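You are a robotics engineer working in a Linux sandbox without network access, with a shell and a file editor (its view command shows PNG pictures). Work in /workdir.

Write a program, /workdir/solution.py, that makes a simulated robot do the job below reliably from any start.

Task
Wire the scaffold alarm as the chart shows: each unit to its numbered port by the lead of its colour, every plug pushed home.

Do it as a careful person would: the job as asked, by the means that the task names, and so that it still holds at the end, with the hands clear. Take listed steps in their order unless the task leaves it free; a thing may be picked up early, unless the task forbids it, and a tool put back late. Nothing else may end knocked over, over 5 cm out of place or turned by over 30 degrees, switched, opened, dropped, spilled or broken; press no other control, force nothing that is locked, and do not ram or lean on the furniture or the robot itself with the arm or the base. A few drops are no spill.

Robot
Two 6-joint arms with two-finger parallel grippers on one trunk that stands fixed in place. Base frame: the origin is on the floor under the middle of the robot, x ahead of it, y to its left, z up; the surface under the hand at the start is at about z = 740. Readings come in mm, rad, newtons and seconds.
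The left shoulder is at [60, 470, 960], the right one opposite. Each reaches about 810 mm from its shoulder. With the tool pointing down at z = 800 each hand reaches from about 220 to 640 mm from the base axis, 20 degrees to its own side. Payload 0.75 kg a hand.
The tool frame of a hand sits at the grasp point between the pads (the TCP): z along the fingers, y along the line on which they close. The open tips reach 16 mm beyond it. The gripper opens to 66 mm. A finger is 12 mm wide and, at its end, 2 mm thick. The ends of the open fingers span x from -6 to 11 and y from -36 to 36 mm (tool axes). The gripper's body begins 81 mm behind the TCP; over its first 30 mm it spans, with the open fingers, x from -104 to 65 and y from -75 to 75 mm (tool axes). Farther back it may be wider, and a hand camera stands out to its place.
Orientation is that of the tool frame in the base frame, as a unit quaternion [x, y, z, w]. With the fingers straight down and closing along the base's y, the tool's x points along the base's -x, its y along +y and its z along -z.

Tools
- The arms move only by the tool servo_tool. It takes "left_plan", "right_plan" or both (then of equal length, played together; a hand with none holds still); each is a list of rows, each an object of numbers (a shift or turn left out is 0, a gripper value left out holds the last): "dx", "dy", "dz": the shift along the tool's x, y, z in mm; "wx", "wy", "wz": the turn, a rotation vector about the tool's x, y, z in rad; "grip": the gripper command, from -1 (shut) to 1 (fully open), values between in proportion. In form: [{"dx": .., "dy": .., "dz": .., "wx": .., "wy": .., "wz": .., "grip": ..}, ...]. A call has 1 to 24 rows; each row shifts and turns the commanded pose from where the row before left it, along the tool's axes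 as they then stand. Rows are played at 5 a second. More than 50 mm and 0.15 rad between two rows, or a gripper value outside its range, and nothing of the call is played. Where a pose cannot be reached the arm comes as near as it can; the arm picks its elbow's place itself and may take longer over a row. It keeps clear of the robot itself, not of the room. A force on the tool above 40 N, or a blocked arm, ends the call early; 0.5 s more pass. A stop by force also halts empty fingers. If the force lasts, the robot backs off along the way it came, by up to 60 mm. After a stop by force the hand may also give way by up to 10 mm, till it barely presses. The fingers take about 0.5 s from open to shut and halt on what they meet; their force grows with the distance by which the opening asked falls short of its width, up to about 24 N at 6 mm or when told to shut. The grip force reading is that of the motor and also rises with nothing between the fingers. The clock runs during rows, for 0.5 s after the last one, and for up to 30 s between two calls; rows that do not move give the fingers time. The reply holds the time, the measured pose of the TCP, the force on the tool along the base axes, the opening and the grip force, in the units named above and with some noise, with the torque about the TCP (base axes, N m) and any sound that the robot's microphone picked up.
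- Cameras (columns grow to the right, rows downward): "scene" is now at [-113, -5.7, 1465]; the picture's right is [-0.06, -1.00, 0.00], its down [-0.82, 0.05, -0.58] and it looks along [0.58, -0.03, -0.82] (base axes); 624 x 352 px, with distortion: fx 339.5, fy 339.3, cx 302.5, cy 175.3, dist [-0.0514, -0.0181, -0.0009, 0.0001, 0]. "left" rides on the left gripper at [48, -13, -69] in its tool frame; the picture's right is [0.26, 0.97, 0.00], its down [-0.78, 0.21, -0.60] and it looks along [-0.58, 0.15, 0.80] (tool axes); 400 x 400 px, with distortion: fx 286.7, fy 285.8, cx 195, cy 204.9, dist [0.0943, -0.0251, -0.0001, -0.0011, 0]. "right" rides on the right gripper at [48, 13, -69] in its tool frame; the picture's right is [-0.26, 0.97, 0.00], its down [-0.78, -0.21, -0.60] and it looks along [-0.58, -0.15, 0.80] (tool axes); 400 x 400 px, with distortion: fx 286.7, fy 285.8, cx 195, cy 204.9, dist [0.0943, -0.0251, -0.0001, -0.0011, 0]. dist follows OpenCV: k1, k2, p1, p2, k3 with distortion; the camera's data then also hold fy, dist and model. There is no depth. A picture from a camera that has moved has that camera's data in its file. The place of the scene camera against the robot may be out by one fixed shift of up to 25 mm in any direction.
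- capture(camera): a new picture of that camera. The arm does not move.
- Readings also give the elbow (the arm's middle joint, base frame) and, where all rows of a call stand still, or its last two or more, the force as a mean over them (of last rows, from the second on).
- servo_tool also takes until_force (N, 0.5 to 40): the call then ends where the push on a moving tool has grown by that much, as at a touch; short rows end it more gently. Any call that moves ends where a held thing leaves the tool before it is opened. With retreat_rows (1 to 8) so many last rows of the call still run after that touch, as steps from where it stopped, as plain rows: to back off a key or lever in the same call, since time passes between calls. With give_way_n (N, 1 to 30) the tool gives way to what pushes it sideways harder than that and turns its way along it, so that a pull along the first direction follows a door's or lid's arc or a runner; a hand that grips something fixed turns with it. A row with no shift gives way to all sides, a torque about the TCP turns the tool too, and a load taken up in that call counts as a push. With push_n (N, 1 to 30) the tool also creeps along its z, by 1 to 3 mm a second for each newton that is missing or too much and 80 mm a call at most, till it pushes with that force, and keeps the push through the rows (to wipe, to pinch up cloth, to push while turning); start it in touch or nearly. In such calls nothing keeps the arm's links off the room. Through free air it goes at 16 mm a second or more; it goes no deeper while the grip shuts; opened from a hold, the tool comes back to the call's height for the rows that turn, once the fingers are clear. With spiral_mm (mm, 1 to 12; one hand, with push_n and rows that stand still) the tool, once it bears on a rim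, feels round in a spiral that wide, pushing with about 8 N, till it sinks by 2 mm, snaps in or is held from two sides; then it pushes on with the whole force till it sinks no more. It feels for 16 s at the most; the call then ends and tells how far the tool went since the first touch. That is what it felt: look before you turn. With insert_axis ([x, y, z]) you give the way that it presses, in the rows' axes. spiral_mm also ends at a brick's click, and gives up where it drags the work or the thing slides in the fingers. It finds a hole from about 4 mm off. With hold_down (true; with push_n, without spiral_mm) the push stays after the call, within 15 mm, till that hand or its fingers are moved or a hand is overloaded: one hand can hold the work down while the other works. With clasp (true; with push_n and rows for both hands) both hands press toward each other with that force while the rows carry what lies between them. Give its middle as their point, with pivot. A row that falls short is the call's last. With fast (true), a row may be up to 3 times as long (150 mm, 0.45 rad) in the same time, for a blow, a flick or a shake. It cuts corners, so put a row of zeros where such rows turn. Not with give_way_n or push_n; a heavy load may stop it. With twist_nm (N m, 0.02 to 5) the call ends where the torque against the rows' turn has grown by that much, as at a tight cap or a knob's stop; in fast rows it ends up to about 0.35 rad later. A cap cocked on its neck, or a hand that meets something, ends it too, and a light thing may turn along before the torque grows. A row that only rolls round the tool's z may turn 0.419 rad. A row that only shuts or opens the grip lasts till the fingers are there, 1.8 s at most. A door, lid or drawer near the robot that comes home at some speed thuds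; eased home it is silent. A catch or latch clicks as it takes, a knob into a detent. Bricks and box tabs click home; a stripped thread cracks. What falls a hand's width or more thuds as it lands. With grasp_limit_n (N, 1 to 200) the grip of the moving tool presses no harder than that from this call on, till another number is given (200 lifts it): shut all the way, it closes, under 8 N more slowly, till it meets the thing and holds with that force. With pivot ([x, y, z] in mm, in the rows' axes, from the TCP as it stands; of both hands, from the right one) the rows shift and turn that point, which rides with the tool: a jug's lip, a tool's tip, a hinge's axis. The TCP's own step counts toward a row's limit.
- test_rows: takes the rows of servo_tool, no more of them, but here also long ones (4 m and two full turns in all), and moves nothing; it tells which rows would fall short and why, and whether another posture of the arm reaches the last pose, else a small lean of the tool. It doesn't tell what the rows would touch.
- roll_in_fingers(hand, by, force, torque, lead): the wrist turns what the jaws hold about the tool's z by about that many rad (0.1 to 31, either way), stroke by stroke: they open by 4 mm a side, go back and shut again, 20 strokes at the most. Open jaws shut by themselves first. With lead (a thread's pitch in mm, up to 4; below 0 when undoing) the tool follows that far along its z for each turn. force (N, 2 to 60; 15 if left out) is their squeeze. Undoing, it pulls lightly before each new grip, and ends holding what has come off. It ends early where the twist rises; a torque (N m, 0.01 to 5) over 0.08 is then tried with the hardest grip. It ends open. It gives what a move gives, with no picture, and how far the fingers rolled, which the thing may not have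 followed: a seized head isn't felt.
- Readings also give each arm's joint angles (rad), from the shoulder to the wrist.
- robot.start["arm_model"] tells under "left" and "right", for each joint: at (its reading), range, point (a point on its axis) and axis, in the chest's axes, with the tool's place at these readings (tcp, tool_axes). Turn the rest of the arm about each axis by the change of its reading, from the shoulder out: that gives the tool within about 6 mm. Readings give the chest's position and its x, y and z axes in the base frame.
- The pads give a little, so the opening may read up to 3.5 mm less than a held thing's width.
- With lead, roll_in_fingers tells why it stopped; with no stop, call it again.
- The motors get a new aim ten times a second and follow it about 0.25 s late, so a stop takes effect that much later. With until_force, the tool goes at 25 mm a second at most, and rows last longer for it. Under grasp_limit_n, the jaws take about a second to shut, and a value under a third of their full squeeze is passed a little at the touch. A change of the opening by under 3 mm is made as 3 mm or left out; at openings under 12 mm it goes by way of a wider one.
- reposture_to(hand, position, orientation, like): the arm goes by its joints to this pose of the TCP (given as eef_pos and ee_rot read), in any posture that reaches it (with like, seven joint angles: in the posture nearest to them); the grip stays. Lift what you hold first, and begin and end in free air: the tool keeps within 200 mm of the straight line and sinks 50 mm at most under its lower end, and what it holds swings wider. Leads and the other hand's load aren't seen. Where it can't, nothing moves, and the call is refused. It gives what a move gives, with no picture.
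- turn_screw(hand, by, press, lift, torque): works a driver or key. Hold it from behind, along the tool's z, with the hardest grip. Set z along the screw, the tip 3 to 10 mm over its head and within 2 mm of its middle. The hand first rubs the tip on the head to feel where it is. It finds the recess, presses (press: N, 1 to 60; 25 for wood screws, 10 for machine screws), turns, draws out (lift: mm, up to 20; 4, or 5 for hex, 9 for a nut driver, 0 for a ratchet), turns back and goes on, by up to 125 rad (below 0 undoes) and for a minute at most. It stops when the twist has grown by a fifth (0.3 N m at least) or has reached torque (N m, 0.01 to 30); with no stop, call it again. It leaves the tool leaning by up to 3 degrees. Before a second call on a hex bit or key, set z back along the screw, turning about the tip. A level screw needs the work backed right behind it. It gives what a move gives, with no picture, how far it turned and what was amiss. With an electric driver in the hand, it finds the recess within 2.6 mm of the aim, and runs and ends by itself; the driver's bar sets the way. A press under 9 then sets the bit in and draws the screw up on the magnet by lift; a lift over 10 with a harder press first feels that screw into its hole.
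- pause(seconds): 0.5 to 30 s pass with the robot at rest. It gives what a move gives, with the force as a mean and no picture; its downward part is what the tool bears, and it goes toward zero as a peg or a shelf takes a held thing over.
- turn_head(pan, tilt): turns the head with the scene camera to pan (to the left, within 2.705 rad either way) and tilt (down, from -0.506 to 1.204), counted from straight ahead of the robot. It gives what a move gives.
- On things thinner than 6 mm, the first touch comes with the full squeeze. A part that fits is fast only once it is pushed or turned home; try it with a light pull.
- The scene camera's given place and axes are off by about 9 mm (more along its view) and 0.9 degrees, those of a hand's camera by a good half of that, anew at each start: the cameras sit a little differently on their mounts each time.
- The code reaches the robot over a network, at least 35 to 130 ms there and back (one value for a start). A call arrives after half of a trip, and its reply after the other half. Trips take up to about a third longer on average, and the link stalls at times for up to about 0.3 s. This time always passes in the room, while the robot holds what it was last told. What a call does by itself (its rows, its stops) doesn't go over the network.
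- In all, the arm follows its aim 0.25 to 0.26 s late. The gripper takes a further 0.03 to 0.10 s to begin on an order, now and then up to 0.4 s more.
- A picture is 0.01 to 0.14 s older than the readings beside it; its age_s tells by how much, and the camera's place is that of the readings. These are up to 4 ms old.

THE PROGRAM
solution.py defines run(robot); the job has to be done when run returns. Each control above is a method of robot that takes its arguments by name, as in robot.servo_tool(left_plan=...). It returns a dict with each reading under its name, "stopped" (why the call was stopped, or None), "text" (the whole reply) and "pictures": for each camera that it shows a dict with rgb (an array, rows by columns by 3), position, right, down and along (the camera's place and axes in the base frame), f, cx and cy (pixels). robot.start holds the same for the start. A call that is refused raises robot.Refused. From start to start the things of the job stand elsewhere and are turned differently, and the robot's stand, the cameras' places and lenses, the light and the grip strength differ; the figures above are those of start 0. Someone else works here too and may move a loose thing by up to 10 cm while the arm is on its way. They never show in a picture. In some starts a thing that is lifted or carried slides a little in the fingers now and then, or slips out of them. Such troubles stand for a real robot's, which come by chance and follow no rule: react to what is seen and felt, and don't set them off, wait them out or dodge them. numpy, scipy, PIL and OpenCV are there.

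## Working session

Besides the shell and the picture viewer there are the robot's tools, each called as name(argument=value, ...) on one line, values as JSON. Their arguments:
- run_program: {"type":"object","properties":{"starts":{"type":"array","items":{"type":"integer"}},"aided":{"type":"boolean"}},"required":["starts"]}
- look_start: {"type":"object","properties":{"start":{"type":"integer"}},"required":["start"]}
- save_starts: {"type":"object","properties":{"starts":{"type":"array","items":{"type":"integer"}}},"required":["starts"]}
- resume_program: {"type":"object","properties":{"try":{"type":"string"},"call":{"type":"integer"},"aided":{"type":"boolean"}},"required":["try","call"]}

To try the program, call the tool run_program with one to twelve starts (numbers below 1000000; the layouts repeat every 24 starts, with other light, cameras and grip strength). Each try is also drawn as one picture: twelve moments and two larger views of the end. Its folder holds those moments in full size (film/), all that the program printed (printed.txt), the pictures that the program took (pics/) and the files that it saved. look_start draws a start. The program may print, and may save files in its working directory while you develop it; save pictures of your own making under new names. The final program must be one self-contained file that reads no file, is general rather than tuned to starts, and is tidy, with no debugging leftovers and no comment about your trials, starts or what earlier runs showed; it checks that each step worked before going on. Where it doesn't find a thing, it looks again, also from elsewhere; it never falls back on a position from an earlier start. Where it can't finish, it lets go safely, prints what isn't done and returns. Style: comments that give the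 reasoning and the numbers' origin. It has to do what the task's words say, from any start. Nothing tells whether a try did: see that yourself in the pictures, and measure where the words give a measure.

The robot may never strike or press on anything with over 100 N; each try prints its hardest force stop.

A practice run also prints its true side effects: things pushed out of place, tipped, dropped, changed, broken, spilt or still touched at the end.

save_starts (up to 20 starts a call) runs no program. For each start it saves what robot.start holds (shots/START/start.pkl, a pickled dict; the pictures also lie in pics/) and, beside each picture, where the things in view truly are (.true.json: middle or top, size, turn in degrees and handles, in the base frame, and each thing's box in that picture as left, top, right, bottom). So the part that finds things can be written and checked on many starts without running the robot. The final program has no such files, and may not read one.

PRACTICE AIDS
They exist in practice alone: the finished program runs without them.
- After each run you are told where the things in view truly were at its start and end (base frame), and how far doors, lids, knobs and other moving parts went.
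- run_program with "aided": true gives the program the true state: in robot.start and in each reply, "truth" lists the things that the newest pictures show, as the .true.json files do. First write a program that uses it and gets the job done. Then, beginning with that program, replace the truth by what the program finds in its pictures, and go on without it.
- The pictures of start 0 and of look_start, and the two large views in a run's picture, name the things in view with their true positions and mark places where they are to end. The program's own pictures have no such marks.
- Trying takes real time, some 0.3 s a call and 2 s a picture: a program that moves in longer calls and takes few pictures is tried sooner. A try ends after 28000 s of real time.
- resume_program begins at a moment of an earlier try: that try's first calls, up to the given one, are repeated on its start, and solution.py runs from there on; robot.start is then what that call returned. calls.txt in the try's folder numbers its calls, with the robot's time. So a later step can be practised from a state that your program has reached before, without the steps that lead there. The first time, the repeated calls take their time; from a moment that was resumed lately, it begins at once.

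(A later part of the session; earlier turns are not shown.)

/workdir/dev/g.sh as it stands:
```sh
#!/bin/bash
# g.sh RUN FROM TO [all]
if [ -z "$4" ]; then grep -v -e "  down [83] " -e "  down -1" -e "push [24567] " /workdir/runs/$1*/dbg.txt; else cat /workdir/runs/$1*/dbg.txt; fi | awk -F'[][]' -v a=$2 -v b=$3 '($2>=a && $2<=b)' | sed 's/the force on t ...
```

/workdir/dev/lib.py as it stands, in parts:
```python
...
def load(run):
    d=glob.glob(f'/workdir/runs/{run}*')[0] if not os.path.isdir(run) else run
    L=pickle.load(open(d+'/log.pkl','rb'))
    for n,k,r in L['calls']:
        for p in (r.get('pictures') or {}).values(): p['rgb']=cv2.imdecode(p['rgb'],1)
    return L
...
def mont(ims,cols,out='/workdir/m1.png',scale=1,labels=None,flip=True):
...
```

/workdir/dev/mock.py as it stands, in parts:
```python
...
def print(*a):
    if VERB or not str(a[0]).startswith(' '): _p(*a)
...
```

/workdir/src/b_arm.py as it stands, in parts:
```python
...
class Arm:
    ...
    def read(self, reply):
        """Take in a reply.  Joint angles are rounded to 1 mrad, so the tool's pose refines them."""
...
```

View /workdir/m1.png

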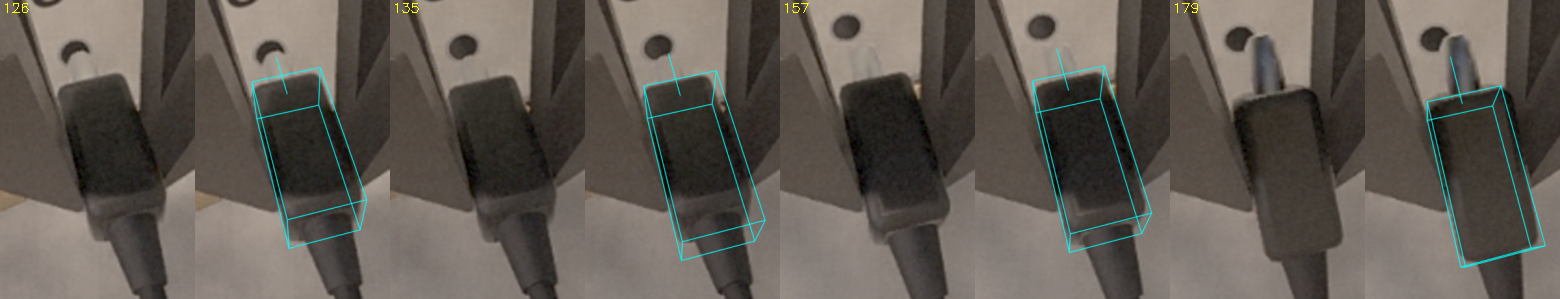

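```bash
cd /workdir && dev/g.sh 020 199 270 | grep -e black -e seen | cut -c1-140; dev/g.sh 020 494 504 | grep -v -e down -e above | cut -c1-150; python3 - <<'E'
exec(open('dev/lib.py').read())
L=load('020');M=[m for m in L['views'] if 255<=m['call']<=265 or 494<=m['call']<=503 or 568<=m['call']<=574][:7]
print([m['call'] for m in M])
ims=[255*(L['calls'][m['call']-1][2]['pictures'][m['arm']]['rgb']/255.)**0.8 for m in M]
mont(ims,4,scale=0.9,labels=[m['call'] for m in M])
E
ls runs/020_start145/film
```

```text
[205]    seen [-122.8   42.8    6.9] -92 0.79 [-0.04  0.    1.  ]
[232]    seen [-119.   394.6    6.5] 86 0.86 [-0. -0.  1.]
[257]    search black [-122.4 -124.8    0. ] 0.62 [([-117.0, -130.0], -26, 1.03)]
[260]    search black [ -64.3 -424.7   -1.6] 0.62 [([-117.0, -130.0], -26, 1.03), ([-77.0, -401.0], -44, 0.71)]
[260] PLUG black LAMP [ -77. -401.    6.] -44 0.71 right cost -0.99 ytr [-71.  24.   0.]
[262]    seen [ -79.6 -387.2   21.5] -47 0.74 [-0.14  0.02  0.99]
[269] Trying again: the fingers didn't close on the black plug
[495] PLUG black LAMP [-117. -130.   18.] -26 1.03 right cost -0.69 ytr [ 1. 29.  0.]
[498]    seen [-150.8  -91.4    6.6] -97 0.85 [-0.   -0.08  1.  ]
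[498] PLUG black LAMP [-151.  -91.    7.] -97 0.85 right cost -0.2 ytr [-70.  16.   8.]
[500]    seen [-149.2  -89.6    7.4] 66 0.68 [-0.01 -0.25  0.97]
[500] PLUG black LAMP [-149.  -90.    7.] 66 0.68 right cost -0.91 ytr [93. 24.  0.]
[503]    seen [-148.4  -88.3    9. ] 66 0.69 [ 0.03 -0.3   0.95]
[257, 260, 262, 498, 500, 503, 568]
00_0s.png
01_43s.png
02_97s.png
03_144s.png
04_231s.png
05_318s.png
06_492s.png
07_678s.png
08_844s.png
09_992s.png
10_1232s.png
11_1436s.png
```

View /workdir/m1.png

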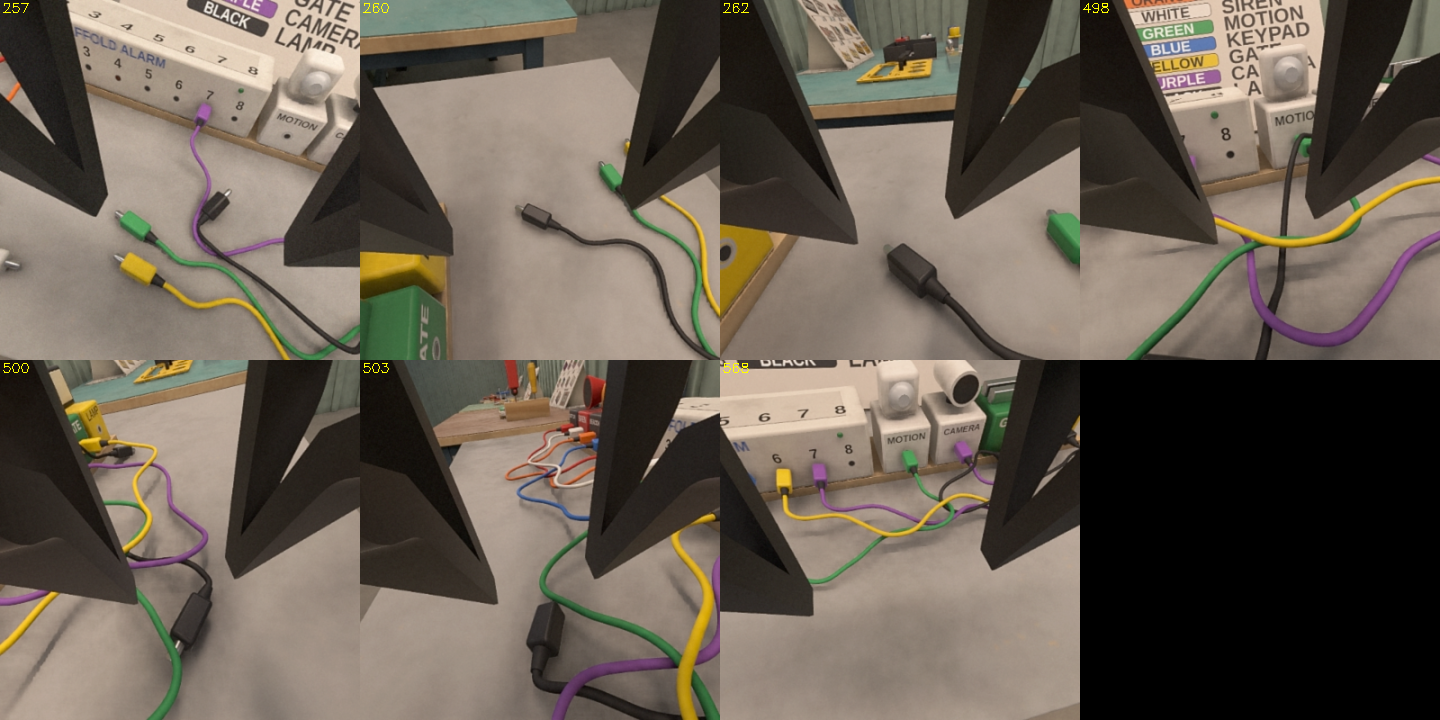

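```bash
cd /workdir && wc -l src/*.py && cat src/a_head.py src/b_arm.py
```

```text
  188 src/a_head.py
  284 src/b_arm.py
  201 src/c_row.py
  293 src/d_plugs.py
  131 src/e_bench.py
  167 src/f_plan.py
  523 src/g_job.py
 1787 total
"""Wire the scaffold alarm: each unit to its numbered port by the lead of its colour.

The head camera finds the row of units.  Each arm then calibrates its joint readings and its
camera on the row's sockets, and the hand cameras map the loose plugs.  Plug by plug, a hand
takes the body between its fingertips, measures how it sits there, leads the pin into the socket
and pushes it home along its axis.  At the end all sixteen sockets are looked at once more.

Lengths are in mm and angles in rad.  Unless said otherwise, places are in the site frame: its
origin is on the table under the middle of the hub's face, x points into that face, y to the left
and z up.
"""
from collections import namedtuple
from copy import copy
from itertools import product

import cv2
import numpy as np
from scipy.spatial.transform import Rotation

# ---------------------------------------------------------------------------------------------
# The equipment.  Its dimensions were measured by triangulation in hand-camera pictures.

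SOCKET_Z = 36.0
UNIT_Y = {"BATTERY": 385.0, "SIREN": 320.0, "BEACON": 255.0, "KEYPAD": 190.0,
          "MOTION": -190.0, "CAMERA": -255.0, "GATE": -320.0, "LAMP": -385.0}
PORT_Y = {f"port {n}": 162.0 - 36.0 * n for n in range(1, 9)}
SOCKETS = {name: np.array([0.0, y, SOCKET_Z]) for name, y in {**UNIT_Y, **PORT_Y}.items()}
UNIT_PAINT = {"BATTERY": (45, 42, 45), "SIREN": (180, 30, 30), "BEACON": (50, 48, 52),
              "KEYPAD": (90, 90, 100), "MOTION": (205, 200, 195), "CAMERA": (205, 200, 195),
              "GATE": (25, 115, 55), "LAMP": (210, 170, 20)}
# What stands on each unit's box: the x of its front, its half width and the z of its top.
UNIT_TOP = {"BATTERY": (8, 27, 80), "SIREN": (-2, 25, 118), "BEACON": (6, 22, 114), "KEYPAD": (0, 27, 73),
            "MOTION": (4, 22, 108), "CAMERA": (-5, 16, 112), "GATE": (8, 27, 86), "LAMP": (8, 27, 114)}
BOARD_TOP, UNIT_BOX_TOP, HUB_TOP = 14.0, 68.0, 80.0
UNIT_HALF, HUB_HALF, BOARD_HALF = 27.0, 150.0, 432.0
TABLE_EDGE = -260.0

# A plug, along its own x from the middle of its square body.
BODY_HALF = np.array([13.0, 6.2, 6.2])
PIN_TIP = 22.0
BOOT_END, BOOT_RADII = -23.0, (3.9, 2.9)
PIN_LENGTH = PIN_TIP - BODY_HALF[0]
# From plug to plug of a lead laid out, and how far apart its cord lets them be without pulling.
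LEAD_LENGTH, TETHER = 360.0, 300.0

CHART = {"red": ("BATTERY", "port 1"), "orange": ("BEACON", "port 2"), "white": ("SIREN", "port 3"),
         "green": ("MOTION", "port 4"), "blue": ("KEYPAD", "port 5"), "yellow": ("GATE", "port 6"),
         "purple": ("CAMERA", "port 7"), "black": ("LAMP", "port 8")}

X, Y, Z = np.eye(3)
RNG = np.random.default_rng(0)


class Failed(Exception):
    """A step did not work; the message says which."""


# ---------------------------------------------------------------------------------------------
# Geometry

def turn(vector):
    return cv2.Rodrigues(np.asarray(vector, float))[0]


def turn_of(matrix):
    return Rotation.from_matrix(matrix).as_rotvec()


def wrap(angle):
    return (angle + np.pi) % (2 * np.pi) - np.pi


def frame(yaw, tilt=0.0, roll=0.0):
    """Axes with x heading along yaw, rolled about that heading and then raised by tilt."""
    return Rotation.from_euler("ZXY", np.stack(np.broadcast_arrays(yaw, roll, -tilt), -1)).as_matrix()


FINGERS_DOWN = np.diag([-1.0, 1.0, -1.0])


def hand_axes(yaw, tilt, roll=0.0):
    """Tool axes with the camera looking along yaw and the fingers pointing down and, by tilt, ahead."""
    return frame(yaw, tilt, roll) @ FINGERS_DOWN


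def hand_angles(axes):
    yaw, roll, pitch = Rotation.from_matrix(axes @ FINGERS_DOWN).as_euler("ZXY")
    return np.array([yaw, -pitch, roll])


def grid(*ranges):
    return np.stack(np.meshgrid(*ranges, indexing="ij"), -1).reshape(-1, len(ranges)).astype(float)


def corners(box):
    """The corners of a box that is given by its lowest and its highest one."""
    return np.where(grid([0, 1], [0, 1], [0, 1]) > 0, box[1], box[0])


def climb(score, start, spread, rounds=6, count=300):
    """Maximise score by the cross-entropy method: sample, keep the best tenth, narrow down."""
    best, cover = np.array(start, float), np.diag(np.square(spread, dtype=float))
    middle, top = best, -np.inf
    for _ in range(rounds):
        tries = middle + RNG.standard_normal((count, len(best))) @ np.linalg.cholesky(cover).T
        tries[0], tries[1] = best, middle
        values = score(tries)
        order = np.argsort(-values)
        best, top, elite = tries[order[0]], values[order[0]], tries[order[:count // 10]]
        middle, cover = elite.mean(0), 0.85 * np.cov(elite.T) + 0.15 * cover
    return best, top


# ---------------------------------------------------------------------------------------------
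# Pictures

def finger_planes(opening, side, margin):
    """Half-spaces (n, d), n.p <= d in tool axes, that enclose one finger: a wedge 10 mm wide and
    1.5 mm thick at its tip, 16.5 mm beyond the TCP, that grows towards the gripper's body."""
    planes = [((0, 0, 1), 16.5), ((0, 0, -1), 75.0),
              ((0, -side, 0), -opening / 2), ((0, side, 0.38), opening / 2 + 7.8),
              ((-1, 0, 0.39), 8.5), ((1, 0, 0.33), 13.5)]
    return [(np.array(n, float), d + margin) for n, d in planes]


class View:
    """A picture with its camera's lens and its place and axes."""

    def __init__(self, picture, place=None, axes=None):
        self.rgb = np.asarray(picture["rgb"], np.float32)
        self.focal = np.array([picture["f"], picture.get("fy", picture["f"])])
        self.centre = np.array([picture["cx"], picture["cy"]])
        self.lens = np.array(picture.get("dist", np.zeros(5)), float)
        self.size = np.array(self.rgb.shape[1::-1])
        self.place = np.array(picture["position"], float) if place is None else place
        self.axes = np.column_stack([picture[k] for k in ("right", "down", "along")]) if axes is None else axes
        self.clear = np.ones(self.rgb.shape[:2], np.float32)

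    def pixels(self, points):
        """Where points show.  Those behind or far beside the lens are put outside the picture."""
        local = ((points - self.place) @ self.axes).astype(np.float32)
        depth = np.maximum(local[..., 2], 1.0)
        a, b = local[..., 0] / depth, local[..., 1] / depth
        r2 = np.minimum(a * a + b * b, 2.0)
        k1, k2, p1, p2, k3 = self.lens.tolist()
        radial = 1 + r2 * (k1 + r2 * (k2 + r2 * k3))
        u = (a * radial + 2 * p1 * a * b + p2 * (r2 + 2 * a * a)) * float(self.focal[0]) + float(self.centre[0])
        v = (b * radial + 2 * p2 * a * b + p1 * (r2 + 2 * b * b)) * float(self.focal[1]) + float(self.centre[1])
        return np.where(((r2 < 1.8) & (depth > 1.0))[..., None], np.stack([u, v], -1), np.float32(-99))

    def rays(self, pixels):
        lens = np.array([[self.focal[0], 0, self.centre[0]], [0, self.focal[1], self.centre[1]], [0, 0, 1]])
        flat = cv2.undistortPoints(np.asarray(pixels, float).reshape(-1, 1, 2), lens, self.lens).reshape(-1, 2)
        return np.column_stack([flat, np.ones(len(flat))]) @ self.axes.T

    def mask_fingers(self, tool_place, tool_axes, opening, margin=1.5):
        """Mark the pixels whose rays meet a finger (every other pixel is fine enough)."""
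        columns, rows = np.arange(0, self.size[0], 2) + 0.5, np.arange(0, self.size[1], 2) + 0.5
        rays = self.rays(grid(rows, columns)[:, ::-1]) @ tool_axes
        eye = (self.place - tool_place) @ tool_axes
        hidden = np.zeros(len(rays), bool)
        for side in (-1, 1):
            enter, leave = np.zeros(len(rays)), np.full(len(rays), 1e4)
            for normal, limit in finger_planes(opening, side, margin):
                rate = rays @ normal
                reach = (limit - eye @ normal) / np.where(np.abs(rate) < 1e-9, 1e-9, rate)
                enter = np.where(rate < 0, np.maximum(enter, reach), enter)
                leave = np.where(rate >= 0, np.minimum(leave, reach), leave)
            hidden |= enter < leave
        self.clear = cv2.resize(np.float32(~hidden).reshape(len(rows), -1), tuple(self.size.tolist()))

    def hide(self, corners):
        """Mark the pixels that a convex thing with these corners covers."""
        pixels = self.pixels(corners)
        pixels = pixels[pixels[:, 0] != -99]
        if len(pixels) > 2:
            cv2.fillConvexPoly(self.clear, cv2.convexHull(np.int32(np.round(pixels))), 0.0)

    def shows(self, points):
        """The share of these points that is in the picture and not marked as hidden."""
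        return sample(self.clear, self.pixels(points)).mean()


def sample(image, pixels):
    """Bilinear values of image at an array of pixels; 0 outside it."""
    table = np.asarray(pixels, np.float32).reshape(len(pixels), -1, 2)
    return cv2.remap(image, table, None, cv2.INTER_LINEAR).reshape(pixels.shape[:-1] + image.shape[2:])



# ---------------------------------------------------------------------------------------------
# The arms.  A pose is six numbers: the place of the grip point, and the hand's yaw, tilt and roll.

# The middle of the patch on which the fingertips hold a plug, in tool axes.
GRIP_POINT = np.array([2.5, 0.0, 9.0])


def tool_of(poses):
    """The TCP's place and the tool axes that belong to poses."""
    axes = hand_axes(poses[..., 3], poses[..., 4], poses[..., 5])
    return poses[..., :3] - axes @ GRIP_POINT, axes


def shifted(pose, shift):
    return pose + np.r_[shift, 0, 0, 0]


def spin(axis, a, b):
    """The angle about axis that turns a towards b."""
    return np.arctan2(np.cross(a, b) @ axis, (a * b).sum(-1) - (a @ axis) * (b @ axis))


class Chain:
    """The kinematics of one arm, in the base frame."""

    # The readings list seven joints; the third is a blank.
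    USED = [0, 1, 3, 4, 5, 6]

    def __init__(self, model, chest):
        self.at = np.array(model["at"])[self.USED]
        self.range = np.array(model["range"])[self.USED]
        self.points = np.array(model["point"])[self.USED] + chest
        self.axes = np.array(model["axis"])[self.USED]
        self.axes /= np.linalg.norm(self.axes, axis=1, keepdims=True)
        self.tool = np.array(model["tcp"]) + chest, Rotation.from_matrix(np.transpose(model["tool_axes"])).as_matrix()

    def forward(self, joints):
        """The TCP's place, the tool axes, and the 6 x 6 Jacobian (shift, then turn)."""
        turned, shift = np.eye(3), np.zeros(3)
        axes, points = np.empty((2, 6, 3))
        for i, angle in enumerate(joints - self.at):
            axes[i], points[i] = turned @ self.axes[i], turned @ self.points[i] + shift
            turned = turned @ turn(self.axes[i] * angle)
            shift = points[i] - turned @ self.points[i]
        place = turned @ self.tool[0] + shift
        return place, turned @ self.tool[1], np.vstack([np.cross(axes, place - points).T, axes.T])

    def inverse(self, places, axes):
        """Joint angles for n tool poses, with the elbow up and the wrist bent down.  The last three
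        axes meet in a point, which settles the first three.  Out of reach, the elbow is straight."""
        def joint(i, angles):
            return Rotation.from_rotvec(np.outer(angles, self.axes[i]))

        a = self.axes
        shoulder, elbow, wrist = self.points[[1, 2, 4]]
        upper, fore = shoulder - elbow, wrist - elbow
        whole = Rotation.from_matrix(axes @ self.tool[1].T)
        target = places - whole.apply(self.tool[0] - wrist) - shoulder
        cosine = (upper @ upper + fore @ fore - (target ** 2).sum(1)) / (2 * np.linalg.norm(upper) * np.linalg.norm(fore))
        inner, bend = spin(a[2], upper, fore), spin(a[4], a[3], a[5])
        q0 = spin(a[0], wrist - shoulder, target)
        q2 = np.sign(inner) * np.arccos(np.clip(cosine, -1, 1)) - inner
        q1 = spin(a[1], joint(2, q2).apply(fore) - upper, joint(0, -q0).apply(target))
        rest = (joint(0, q0) * joint(1, q1) * joint(2, q2)).inv() * whole
        straight = np.clip(rest.apply(a[5]) @ a[3], -1, 1)
        q4 = np.sign(bend) * np.arccos(straight) - bend
        q3 = spin(a[3], joint(4, q4).apply(a[5]), rest.apply(a[5]))
        q5 = spin(a[5], a[4], ((joint(3, q3) * joint(4, q4)).inv() * rest).apply(a[4]))
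        joints = wrap(self.at + np.column_stack([q0, q1, q2, q3, q4, q5]))
        # The two rolling joints share the hand's twist.  It is that twist which stays within half a
        # turn; the last joint may then be past its stop, and mustn't seem to be back in range.
        shared = joints[:, 3] * straight
        joints[:, 5] = wrap(joints[:, 5] + shared) - shared
        return joints


class Arm:
    """Moves one hand in the site frame, allowing for the calibration and for the joints' play."""

    # Of each joint, in N m per rad, from the give of the arm under a push.
    STIFFNESS = np.array([140.0, 200.0, 300.0, 110.0, 190.0, 60.0])

    def __init__(self, robot, index, calibration):
        self.robot, self.index, self.calibration = robot, index, calibration
        self.name, self.side = (("left", 1), ("right", -1))[index]
        self.chain = Chain(robot.start["arm_model"][self.name], np.array(robot.start["chest position"]))
        self.sounds = ""
        self.read(robot.start)
        self.aim = self.joints.copy()
        place, axes = self.read_tool()
        view = View(robot.start["pictures"][self.name])
        self.mount = (view.place - place) @ axes, Rotation.from_matrix(axes.T @ view.axes).as_matrix()
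        # Friction leaves a joint short of its aim: by the first row when it rose, by the second
        # when it fell.  These are first guesses; every free move updates them.
        self.lags = np.array([[-3, -12, -6, 0, -6, -6], [2, 24, 9, 7, 2, 1]]) / 1000

    def read_tool(self):
        return np.array(self.reply[self.name + "_eef_pos"]), Rotation.from_quat(self.reply[self.name + "_ee_rot"]).as_matrix()

    def read(self, reply):
        """Take in a reply.  Joint angles are rounded to 1 mrad, so the tool's pose refines them."""
        self.reply = reply
        self.sounds += str(reply.get("heard") or "")
        self.opening = reply[self.name + "_gripper_width"]
        joints = np.array(reply[self.name + "_joint angles"])[Chain.USED]
        place, axes, jacobian = self.chain.forward(joints)
        read_place, read_axes = self.read_tool()
        rates = np.vstack([np.eye(6) / 0.0006, jacobian[:3] / 0.15, jacobian[3:] / 0.001])
        misses = np.r_[np.zeros(6), (read_place - place) / 0.15, turn_of(read_axes @ axes.T) / 0.001]
        self.joints = joints + np.linalg.lstsq(rates, misses, rcond=None)[0]

    def heard(self, sound):
        """Whether that sound came since the last asking."""
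        came, self.sounds = sound in self.sounds, self.sounds.replace(sound, "")
        return came

    def force(self):
        return np.array(self.reply[self.name + "_contact_force"]) @ self.calibration.site()[1]

    def tool(self, joints=None):
        """Where the TCP and the tool axes truly are, in the site frame."""
        origin, site = self.calibration.site()
        place, axes, _ = self.chain.forward((self.joints if joints is None else joints) + self.calibration.of(self)[0])
        return (place - origin) @ site, site.T @ axes

    def pose(self):
        place, axes = self.tool()
        return self.unwound(np.r_[place + axes @ GRIP_POINT, hand_angles(axes)])

    def from_shoulder(self, poses):
        origin, site = self.calibration.site()
        return poses[..., :2] - ((self.chain.points[1] - origin) @ site)[:2]

    def mirrored(self, pose):
        """This hand's counterpart of a pose that is given for the left one."""
        return np.multiply(pose, [1, self.side] * 3)

    def unwound(self, poses):
        """Poses with their yaw within half a turn of the arm's own heading, as the wrist needs it."""
        way = self.from_shoulder(poses)
        heading = np.arctan2(way[..., 1], way[..., 0])
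        poses = np.array(poses, float)
        poses[..., 3] = heading + wrap(poses[..., 3] - heading)
        return poses

    def joints_for(self, poses):
        """What the joints have to read at each of n poses."""
        origin, site = self.calibration.site()
        places, axes = tool_of(poses)
        return self.chain.inverse(places @ site.T + origin, site @ axes) - self.calibration.of(self)[0]

    def strain(self, poses):
        """For each of n poses: 0 where the arm is at ease and 1 at the edge of what it does well: a
        joint near its stop, the elbow nearly straight (at 0.2 rad) or the wrist (at 0)."""
        joints = self.joints_for(poses)
        to_stop = np.minimum(joints - self.chain.range[:, 0], self.chain.range[:, 1] - joints).min(1)
        return np.max([(0.35 - to_stop) / 0.25, (1.0 - joints[:, 2]) / 0.42, (0.7 - joints[:, 4]) / 0.42, 0 * to_stop], axis=0)

    def effort(self, poses):
        strain = self.strain(poses)
        return np.where(strain > 1, np.inf, strain ** 2)

    def easiest(self, pose, shifts, tilts, rolls):
        """The least strained of the poses that lie by one of these shifts to the arm's own side, tilts
        and rolls from the given one; small changes are preferred.  None if all are out of reach."""
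        changes = grid([0], shifts, [0], [0], tilts, rolls) * [1, self.side, 1, 1, 1, -self.side]
        poses = pose + changes
        costs = self.effort(poses) + ((changes / [1, 150, 1, 1, 0.7, 0.9]) ** 2).sum(1)
        return poses[costs.argmin()] if np.isfinite(costs.min()) else None

    def camera_on(self, place, axes):
        """The camera's place and axes on a tool that has these."""
        _, shift, twist = self.calibration.of(self)
        return place + axes @ (self.mount[0] + shift), axes @ turn(twist) @ self.mount[1]

    def look(self, margin=1.5):
        view = View(self.robot.capture(camera=self.name)["pictures"][self.name])
        self.place_view(view)
        view.mask_fingers(*self.tool(), self.opening, margin)
        return view

    def place_view(self, view):
        view.place, view.axes = self.camera_on(*self.tool())

    def rows_to(self, aims, longest=48.0, widest=0.145):
        """Rows that lead the commanded pose through these joint aims, one each if the limits allow."""
        rows = []
        place, axes, _ = self.chain.forward(self.aim)
        for aim in aims:
            next_place, next_axes, _ = self.chain.forward(aim)
            shift, twist = next_place - place, turn_of(axes.T @ next_axes)
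            parts = int(max(np.linalg.norm(shift) / longest, np.linalg.norm(twist) / widest)) + 1
            for part in range(parts):
                step = np.r_[shift @ axes @ turn(twist * part / parts), twist] / parts
                rows.append(dict(zip(("dx", "dy", "dz", "wx", "wy", "wz"), step.tolist())))
            place, axes = next_place, next_axes
        return rows

    def may_go(self, pose):
        """Whether the robot, which keeps clear of its own body, would let the hand go to a pose nearby."""
        rows = self.rows_to(self.joints_for(pose[None]), 1000.0, 1.0)
        return "fall short" not in self.robot.test_rows(**{self.name + "_plan": rows})["text"]

    def play(self, aims, opening=None):
        rows = self.rows_to(aims)
        if opening is not None:
            rows[0]["grip"] = opening / 33.0 - 1
        self.aim = np.array(aims[-1])
        for first in range(0, len(rows), 24):
            self.read(self.robot.servo_tool(**{self.name + "_plan": rows[first:first + 24]}))
            if self.reply["stopped"]:
                # After a stop the robot aims so that the hand stays where it is, without pressing.
                self.aim = self.slack_aim()
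                raise Failed(self.reply["stopped"])

    def route(self, poses, step):
        """Poses, at most step mm and 0.12 rad apart, that ease from each given one to the next."""
        start, parts = self.pose(), []
        for goal in self.unwound(np.array(poses)):
            change = goal - start
            count = int(1.57 * max(np.linalg.norm(change[:3]) / step, np.linalg.norm(change[3:]) / 0.12)) + 2
            parts.append(start + np.outer(1 - np.cos(np.pi * np.arange(1, count + 1) / count), change) / 2)
            start = goal
        return np.vstack(parts)

    def lags_at(self, pose):
        """The shoulder's friction grows with its load: by 6.5 mrad for each 100 mm of reach."""
        lags = self.lags.copy()
        lags[1, 1] += 6.5e-5 * (np.linalg.norm(self.from_shoulder(pose)) - 440)
        return lags

    def slack_aim(self):
        """The aim that puts each joint in the middle of its play."""
        return self.joints - self.lags_at(self.pose()).mean(0)

    def move(self, *poses, step=36.0, opening=None, free=True):
        """Go through poses, aiming each joint past its goal by its lag.  Not free: it may touch."""
        before = last = self.joints
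        lag, way, aims = self.joints - self.aim, np.zeros(6), []
        route = self.route(poses, step)
        for pose, joints in zip(route, self.joints_for(route)):
            moving = np.abs(joints - last) > 0.001
            way, last = np.where(moving, np.sign(joints - last), way), np.where(moving, joints, last)
            rising, falling = self.lags_at(pose)
            aims.append(joints - np.where(way > 0, rising, np.where(way < 0, falling, lag)))
        self.play(aims, opening)
        if free:
            # Allowing for the play leaves 2 to 6 mm; much more means that the arm was held back.
            miss = np.linalg.norm(self.pose()[:3] - poses[-1][:3])
            if miss > 30:
                self.reset_aim()
                raise Failed(f"the {self.name} hand did not get where it was sent")
            way = way * (np.abs(self.joints - before) > 0.0015) * (miss < 20)
            # One reading is noisy, and mostly it is the middle of the play that drifts, not its width.
            surprise = (self.joints - self.aim - np.where(way > 0, rising, falling)) * np.abs(way)
            self.lags += 0.4 * surprise * np.where([way > 0, way < 0], 1.0, 0.9)

    def press(self, pose, lag, point, forces):
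        """Go to pose and push at a point of the tool with these forces in turn.  Each joint is aimed
        past its place by what a force bends it, for a soft arm merely sent ahead would push aslant."""
        joints = self.joints_for(pose[None])[0]
        _, axes, jacobian = self.chain.forward(joints + self.calibration.of(self)[0])
        forces = forces @ self.calibration.site()[1].T
        torques = np.hstack([forces, np.cross(axes @ point, forces)]) @ jacobian / 1000
        self.play(joints - lag + torques / self.STIFFNESS)

    def reset_aim(self):
        """Command the pose that the hand has, whatever was commanded before."""
        readings = {key: self.reply[f"{self.name}_{name}"]
                    for key, name in (("position", "eef_pos"), ("orientation", "ee_rot"), ("like", "joint angles"))}
        try:
            self.read(self.robot.reposture_to(hand=self.name, **readings))
            self.aim = self.joints.copy()
        except self.robot.Refused:
            self.relax()

    def relax(self):
        """Stop pressing."""
        self.play([self.slack_aim()] * 2)

    def grip(self, opening):
        self.play([self.aim] * 3, opening)
```

```bash
cd /workdir && cat src/d_plugs.py
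```

```text
# ---------------------------------------------------------------------------------------------
# Plugs in the hand cameras' pictures

# Hue, its tolerance (degrees) and saturation of the coloured plastics, with the table taken as grey.
HUES = {"red": (1, 11, 1.0), "orange": (21, 11, 0.95), "yellow": (50, 16, 0.85),
        "green": (136, 32, 0.55), "blue": (221, 24, 0.75), "purple": (274, 24, 0.45)}

# The body's twelve edges: the axis each runs along, and the signs of the two faces that meet in it.
EDGE_SIGNS = np.array([np.roll([0, a, b], k) for k in range(3) for a in (-1, 1) for b in (-1, 1)], float)
EDGE_WAYS = 1 - np.abs(EDGE_SIGNS)
EDGE_ROUNDING = 1.5
BOOT_PROBES, PIN_PROBES = np.linspace(-21.5, -15, 4), np.linspace(15, 20, 3)
# A plug in clear view scores 0.75 or more, one under a cord or in shade 0.5 or more; a bend of cord
# can reach 0.6.
CLEAR_LIKENESS, FAINT_LIKENESS = 0.62, 0.48
# Plugs that are home show level to 0.3 mm.  One on a pinched cord stands 1.5 mm proud, and one that
# hasn't snapped in 3 mm or more.
HOME_GAP = 1.0


def paint_maps(view):
    """For each lead's colour, how much each pixel looks like it, from 0 to 1."""
    pixels = view.pixels(grid(np.arange(-250, -10, 5), np.arange(-540, 541, 5), [0]))
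    table = sample(view.rgb, pixels)[sample(view.clear, pixels) > 0.99]
    grey = np.median(table if len(table) > 30 else view.rgb[view.clear > 0.99], axis=0)
    red, green, blue = np.moveaxis(cv2.GaussianBlur(view.rgb, (0, 0), 0.6) / grey, -1, 0)
    a, b, light = red - (green + blue) / 2, (green - blue) * 0.866, (red + green + blue) / 3
    hue, saturation = np.arctan2(b, a), np.hypot(a, b) / (light + 0.1)
    maps = {name: np.minimum(saturation / full, 1) * np.exp(-(wrap(hue - np.radians(own)) / np.radians(width)) ** 4)
            for name, (own, width, full) in HUES.items()}
    # White plastic is 1.0 to 1.6 times as bright as the table, black 0.15 to 0.45 times, and the
    # shade round any plug 0.55 to 0.8 times.
    maps["white"] = np.clip((light - 0.8) / 0.55, 0, 1) * np.clip(2 - saturation / 0.17, 0, 1)
    maps["black"] = np.clip((0.62 - np.maximum(np.maximum(red, green), blue)) / 0.26, 0, 1) * np.clip(2 - saturation / 0.3, 0, 1)
    maps["light"] = maps["white"] - maps["black"]
    return {name: np.float32(image) for name, image in maps.items()}


def unit(vectors):
    return vectors / (np.linalg.norm(vectors, axis=-1, keepdims=True) + 1e-9)


class Silhouettes:
    """How n plugs with these places and axes would show in a view.  Points are in a plug's axes."""

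    def __init__(self, view, places, axes):
        self.view, self.places, self.axes = view, places, axes
        self.eye = (view.place - places)[:, None] @ axes
        pixel = np.linalg.norm(self.eye, axis=-1).mean() / view.focal[0]
        # An outline is probed from both sides, near for sharpness and farther off for reach.
        self.offsets = np.array([-1, 1])[:, None] * max(0.4, 1.2 * pixel) * np.array([1, min(2.5, 1 + 1.25 / pixel)])

    def look(self, image, points):
        """The image's values at n sets of points, and how far each is in clear view."""
        points = np.broadcast_to(points, (len(self.places),) + points.shape[1:])
        placed = points.reshape(len(points), -1, 3) @ self.axes.transpose(0, 2, 1) + self.places[:, None]
        pixels = self.view.pixels(placed).reshape(points.shape[:-1] + (2,))
        return sample(image, pixels), sample(self.view.clear, pixels)

    def step(self, image, points, outward):
        """The image's value just inside the outline less that just outside, and how clear the view is."""
        values, seen = self.look(image, points[..., None, None, :] + outward[..., None, None, :] * self.offsets[..., None])
        return values[:, :, :, 0] - values[:, :, :, 1], seen.min(3)

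    def body(self):
        """Five points on each edge of the body, their outward ways, and each edge's share of the outline."""
        core = BODY_HALF - EDGE_ROUNDING
        middles = EDGE_SIGNS * core
        sight = unit(self.eye - middles)
        across = np.cross(EDGE_WAYS, sight)
        outward = unit(across) * np.sign((across * EDGE_SIGNS).sum(-1, keepdims=True))
        along = (EDGE_WAYS * core)[:, None] * np.linspace(-0.9, 0.9, 5)[:, None]
        # An edge is on the outline when just one of its faces is turned to the camera.
        shares = ((sight * EDGE_SIGNS > 0).sum(-1) == 1) * (EDGE_WAYS @ core) * np.linalg.norm(across, axis=-1)
        return (middles + outward * EDGE_ROUNDING)[:, :, None] + along, outward[:, :, None], shares

    def boot(self):
        """Points on both flanks of the boot, and their outward ways."""
        radii = np.interp(BOOT_PROBES, [BOOT_END, -BODY_HALF[0]], BOOT_RADII[::-1])
        outward = unit(np.cross(X, self.eye))[:, :, None] * np.array([-1, 1])[:, None, None]
        return np.outer(BOOT_PROBES, X) + outward * radii[:, None], outward

    def collar(self):
        """Points on the arc in which the boot meets the body, and their outward ways."""
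        angles = np.arctan2(self.eye[..., 2], self.eye[..., 1])[..., None] + np.linspace(-1, 1, 5)
        outward = np.stack([0 * angles, np.cos(angles), np.sin(angles)], -1)
        return outward * BOOT_RADII[0] - X * BODY_HALF[0], outward

    def shown(self, along):
        """How far points on the axis are clear of the body, which hides its farther end."""
        slope = np.abs(self.eye[:, :, 1:]).max(-1) / np.maximum((along - self.eye[:, :, 0]) * np.sign(along), 1e-3)
        return np.clip((slope * (np.abs(along) - BODY_HALF[0]) - 4.5) / 2, 0.02, 1)


def plug_likeness(view, colour, places, axes):
    """How well plugs of that colour at n places and axes explain the picture: about 1 at best.
    The colour should fill the body and end at its outline, and the boot should be dark."""
    plugs = Silhouettes(view, places, axes)

    def mean(values, seen, weights):
        """A weighted mean in which what is hidden counts as half right."""
        weights = np.broadcast_to(weights, values.shape).reshape(len(places), -1)
        return ((values * seen + 0.35 * (1 - seen)).reshape(weights.shape) * weights).sum(1) / (weights.sum(1) + 1e-6)

    def brightness(along):
        values, seen = plugs.look(view.paint["light"], np.outer(along, X)[None])
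        return (values * seen * plugs.shown(along)).sum(1) / (plugs.shown(along).sum(1) + 0.5)

    points, outward, shares = plugs.body()
    outline = mean(*plugs.step(view.paint[colour], points, outward), shares[..., None, None])
    filling = mean(*plugs.look(view.paint[colour], grid([-5, 0, 5, 9], [-3, 3], [-1, 4])[None]), 1.0)
    # The dark boot and the bright pin tell the ends apart.
    boot = mean(*plugs.step(view.paint["black"], *plugs.boot()), plugs.shown(BOOT_PROBES)[:, None, :, None])
    ends = brightness(PIN_PROBES) - brightness(BOOT_PROBES)
    return 0.65 * outline + 0.15 * filling + 0.15 * boot + 0.12 * ends


class Plug:
    """A plug as last seen: the middle of its body, its axes (x towards the pin) and the likeness."""

    def __init__(self, colour, place, axes, likeness=0.0):
        self.colour, self.place, self.axes, self.likeness = colour, place, axes, likeness
        self.yaw, self.pitch = np.arctan2(axes[1, 0], axes[0, 0]), np.arcsin(np.clip(axes[2, 0], -1, 1))
        # The body is square, so its roll repeats every quarter turn.
        self.roll = wrap(4 * np.arctan2(axes[2, 1], axes[2, 2])) / 4

    def corners(self):
        return self.place + corners([-BODY_HALF, BODY_HALF]) @ self.axes.T

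    def pin(self):
        return self.place + PIN_TIP * self.axes[:, 0]

    def hangs(self):
        """Whether it has its pin in a socket."""
        return self.pin()[0] > -2 and abs(self.pin()[2] - SOCKET_Z) < 6

    def on(self, place, axes):
        """This plug, given in the axes of a tool that has this place and these axes."""
        return Plug(self.colour, place + axes @ self.place, axes @ self.axes, self.likeness)

    def pivoted(self, point, twist):
        """This plug after a turn about a point."""
        return self.on(point - turn(twist) @ point, turn(twist))

    def within(self, place, axes):
        """The reverse of on."""
        return self.on(-place @ axes, axes.T)


def overlap(plug, other):
    """Whether two sightings are of one plug: its middle may be mistaken by a body's length."""
    return plug.colour == other.colour and np.linalg.norm(plug.place - other.place) < 2 * BODY_HALF[0] + 1


def lying(view, values):
    """Places and axes of plugs from x, y, yaw, pitch, roll and their clearance over the table.  A plug
    that doesn't lie flat is raised along the line of sight, so that it stays put in the picture."""
    axes = frame(values[:, 2]) @ Rotation.from_euler("YX", values[:, 3:5] * [-1, 1]).as_matrix()
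    height = np.abs(axes[:, 2]) @ (BODY_HALF - EDGE_ROUNDING) + EDGE_ROUNDING + np.abs(values[:, 5])
    sight = np.column_stack([values[:, :2], np.full(len(values), BODY_HALF[2])]) - view.place
    return view.place + sight * ((height - view.place[2]) / sight[:, 2])[:, None], axes


def fit_lying(view, colour, spot):
    """The plug that best explains the picture near spot.  Most lie flat; cords under one lift or tip
    it, which is only believed where it fits clearly better."""
    def score(values):
        return plug_likeness(view, colour, *lying(view, values)) - 0.09 * np.tanh(np.abs(values[:, 3:]) @ [3.3, 1.6, 0.1])

    spot = view.place + (spot - view.place) * (BODY_HALF[2] - view.place[2]) / (spot[2] - view.place[2])
    near = np.arange(-6, 7, 4)
    tries = grid(spot[0] + near, spot[1] + near, np.arange(0, 6.28, 0.35), [0], [0], [0])
    values = score(tries)
    if values.max() < 0.25:
        return None
    # The body looks the same from both ends, so both ways round are tried.
    other_way = np.cos(tries[:, 2] - tries[values.argmax(), 2]) < 0
    fits = [climb(score, tries[start], [2.5, 2.5, 0.15, 0.05, 0.1, 0.5], 6, 120) for start in (values.argmax(), (values * other_way).argmax())]
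    if 0.35 < max(fit[1] for fit in fits) < 0.75:
        fits += [climb(score, start + [0, 0, 0, 0, 0, 5], [2.5, 2.5, 0.2, 0.25, 0.4, 7], 10, 200) for start, _ in fits]
    places, axes = lying(view, max(fits, key=lambda fit: fit[1])[0][None])
    return Plug(colour, places[0], axes[0], plug_likeness(view, colour, places, axes)[0])


def sight_range(view):
    """How far off plugs are told well: seen from 33 degrees above, and 9 pixels wide."""
    return min(1.85 * view.place[2], 410.0)


def on_table(places):
    """Whether a plug can lie there: neither beyond the table's edge nor in the row."""
    return (places[..., 0] > TABLE_EDGE + 2) & ((places[..., 0] < -9) | (np.abs(places[..., 1]) > BOARD_HALF))


def find_lying(view, colour, least):
    """The plugs of that colour that lie on the table within sight."""
    pitch, farthest = 1.5, sight_range(view)
    xs, ys = np.arange(TABLE_EDGE - 40, 80, pitch), view.place[1] + np.arange(-0.85 * farthest, 0.85 * farthest, pitch)
    points = grid(xs, ys, [7]).reshape(len(xs), -1, 3)
    pixels = view.pixels(points)
    flat = sample(view.paint[colour], pixels)

    def opened(width):
        return cv2.morphologyEx(flat, cv2.MORPH_OPEN, cv2.getStructuringElement(cv2.MORPH_ELLIPSE, (int(width / pitch) | 1,) * 2))

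    # What is wider than a cord and narrower than two bodies, and lies on the table.
    blobs = cv2.GaussianBlur((opened(8) - opened(30)) * sample(view.clear, pixels), (0, 0), 4 / pitch)
    blobs[(np.linalg.norm(points - view.place, axis=-1) > farthest) | ~on_table(points)] = 0
    found = []
    for _ in range(5):
        peak = np.unravel_index(blobs.argmax(), blobs.shape)
        if blobs[peak] < 0.25:
            break
        plug = fit_lying(view, colour, points[peak])
        blobs[np.linalg.norm(points - points[peak], axis=-1) < 14] = 0
        if plug and plug.likeness > least and on_table(plug.place):
            found.append(plug)
    return [plug for plug in found if not any(other.likeness > plug.likeness and overlap(plug, other) for other in found)]


def fit_held(view, plug):
    """Where a plug between the fingers is, given a guess.  In the fingers' shade colours mislead,
    so any sharp change along the outline counts."""
    image = np.log(cv2.GaussianBlur(view.rgb, (0, 0), 0.7) + 25)
    image = 2 * image - 1.2 * image.mean(2, keepdims=True)
    # How far a guess is usually out, along the plug's own axes and in pitch; a slip adds much more.
    doubt = np.array([2.5, 1.0, 1.2, 0.07])

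    def placed(values):
        return plug.place + values[:, :3] @ plug.axes.T, plug.axes @ frame(0.0, values[:, 3])

    def likeness(values):
        plugs = Silhouettes(view, *placed(values))

        def edges(points, outward):
            return np.tanh(np.linalg.norm(plugs.step(image, points, outward)[0].mean(2), axis=-1) / 0.7) @ [0.65, 0.35]

        points, outward, shares = plugs.body()
        shares = np.minimum(shares, 5.0)
        body = (edges(points, outward) * shares).sum(1) / shares.sum(1)
        return 0.65 * body + 0.15 * edges(*plugs.boot()).mean(1) + 0.2 * edges(*plugs.collar())[:, 0]

    def score(values):
        return likeness(values) - 0.05 * np.log1p(((values / doubt) ** 2).sum(1))

    slips = grid(np.arange(-10.5, 11, 1.5), [-1, 0, 1], np.arange(-7, 7.5, 1.0), np.arange(-0.42, 0.45, 0.07))
    starts = slips[np.argsort(-np.concatenate([score(part) for part in np.array_split(slips, 8)]))[:2]]
    best, _ = max((climb(score, start, 0.5 * doubt, 6, 200) for start in (np.zeros(4), *starts)), key=lambda fit: fit[1])
    places, axes = placed(best[None])
    return Plug(plug.colour, places[0], axes[0], likeness(best[None])[0])


def seated_box(socket):
    return [SOCKETS[socket] + [BOOT_END - BODY_HALF[0], -7.5, -7.5], SOCKETS[socket] + [0, 7.5, 7.5]]


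def see_socket(view, socket):
    """The plug of the right colour that best explains the picture at a socket, home or part way
    out; None if the picture doesn't show that place well."""
    if view.shows(corners(seated_box(socket))) < 0.7 or np.linalg.norm(view.place - SOCKETS[socket]) > 350:
        return None
    colour = next(colour for colour, sockets in CHART.items() if socket in sockets)

    def placed(values):
        # The farther out it hangs, the more it can sway and droop about the socket's mouth.
        sway = values[:, 4:] * np.clip(-values[:, :1] / 6 - 0.4, 0, 1)
        axes = frame(sway[:, 0], sway[:, 1]) @ frame(0.0, 0.0, values[:, 3])
        return SOCKETS[socket] + values[:, :3] * [0, 1, 1] + axes[:, :, 0] * (values[:, :1] - BODY_HALF[0]), axes

    def score(values):
        return plug_likeness(view, colour, *placed(values)) - values ** 2 @ [0, 0.01, 0.01, 0, 0.3, 0.3] - 0.003 * np.abs(values[:, 0])

    rolls = np.arange(-0.75, 0.8, 0.15)
    tries = np.vstack([grid(np.arange(-8, 2, 1.0), [-1, 0, 1], [0], rolls, [0], [0]), grid([-8, -6], [0], [0], rolls, [-0.25, 0, 0.25], [0, 0.25])])
    places, axes = placed(climb(score, tries[score(tries).argmax()], [1, 0.7, 0.7, 0.12, 0.1, 0.1], 6, 150)[0][None])
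    return Plug(colour, places[0], axes[0], plug_likeness(view, colour, places, axes)[0])


def face_gap(plug):
    return -plug.place[0] - BODY_HALF[0]


def socket_gaps(view, sockets):
    """For those of the sockets that show, the plug in each and its gap at the face.  A view is out by
    up to 1.5 mm as a whole, so a gap is counted from the level of the other plugs in it."""
    plugs = {socket: plug for socket in sockets if (plug := see_socket(view, socket))}
    sights = {}
    for socket, plug in plugs.items():
        level = [face_gap(other) for other in plugs.values() if other is not plug and other.likeness > CLEAR_LIKENESS]
        sights[socket] = plug, face_gap(plug) - np.median(level + [0.0] * (len(level) < 2))
    return sights
```

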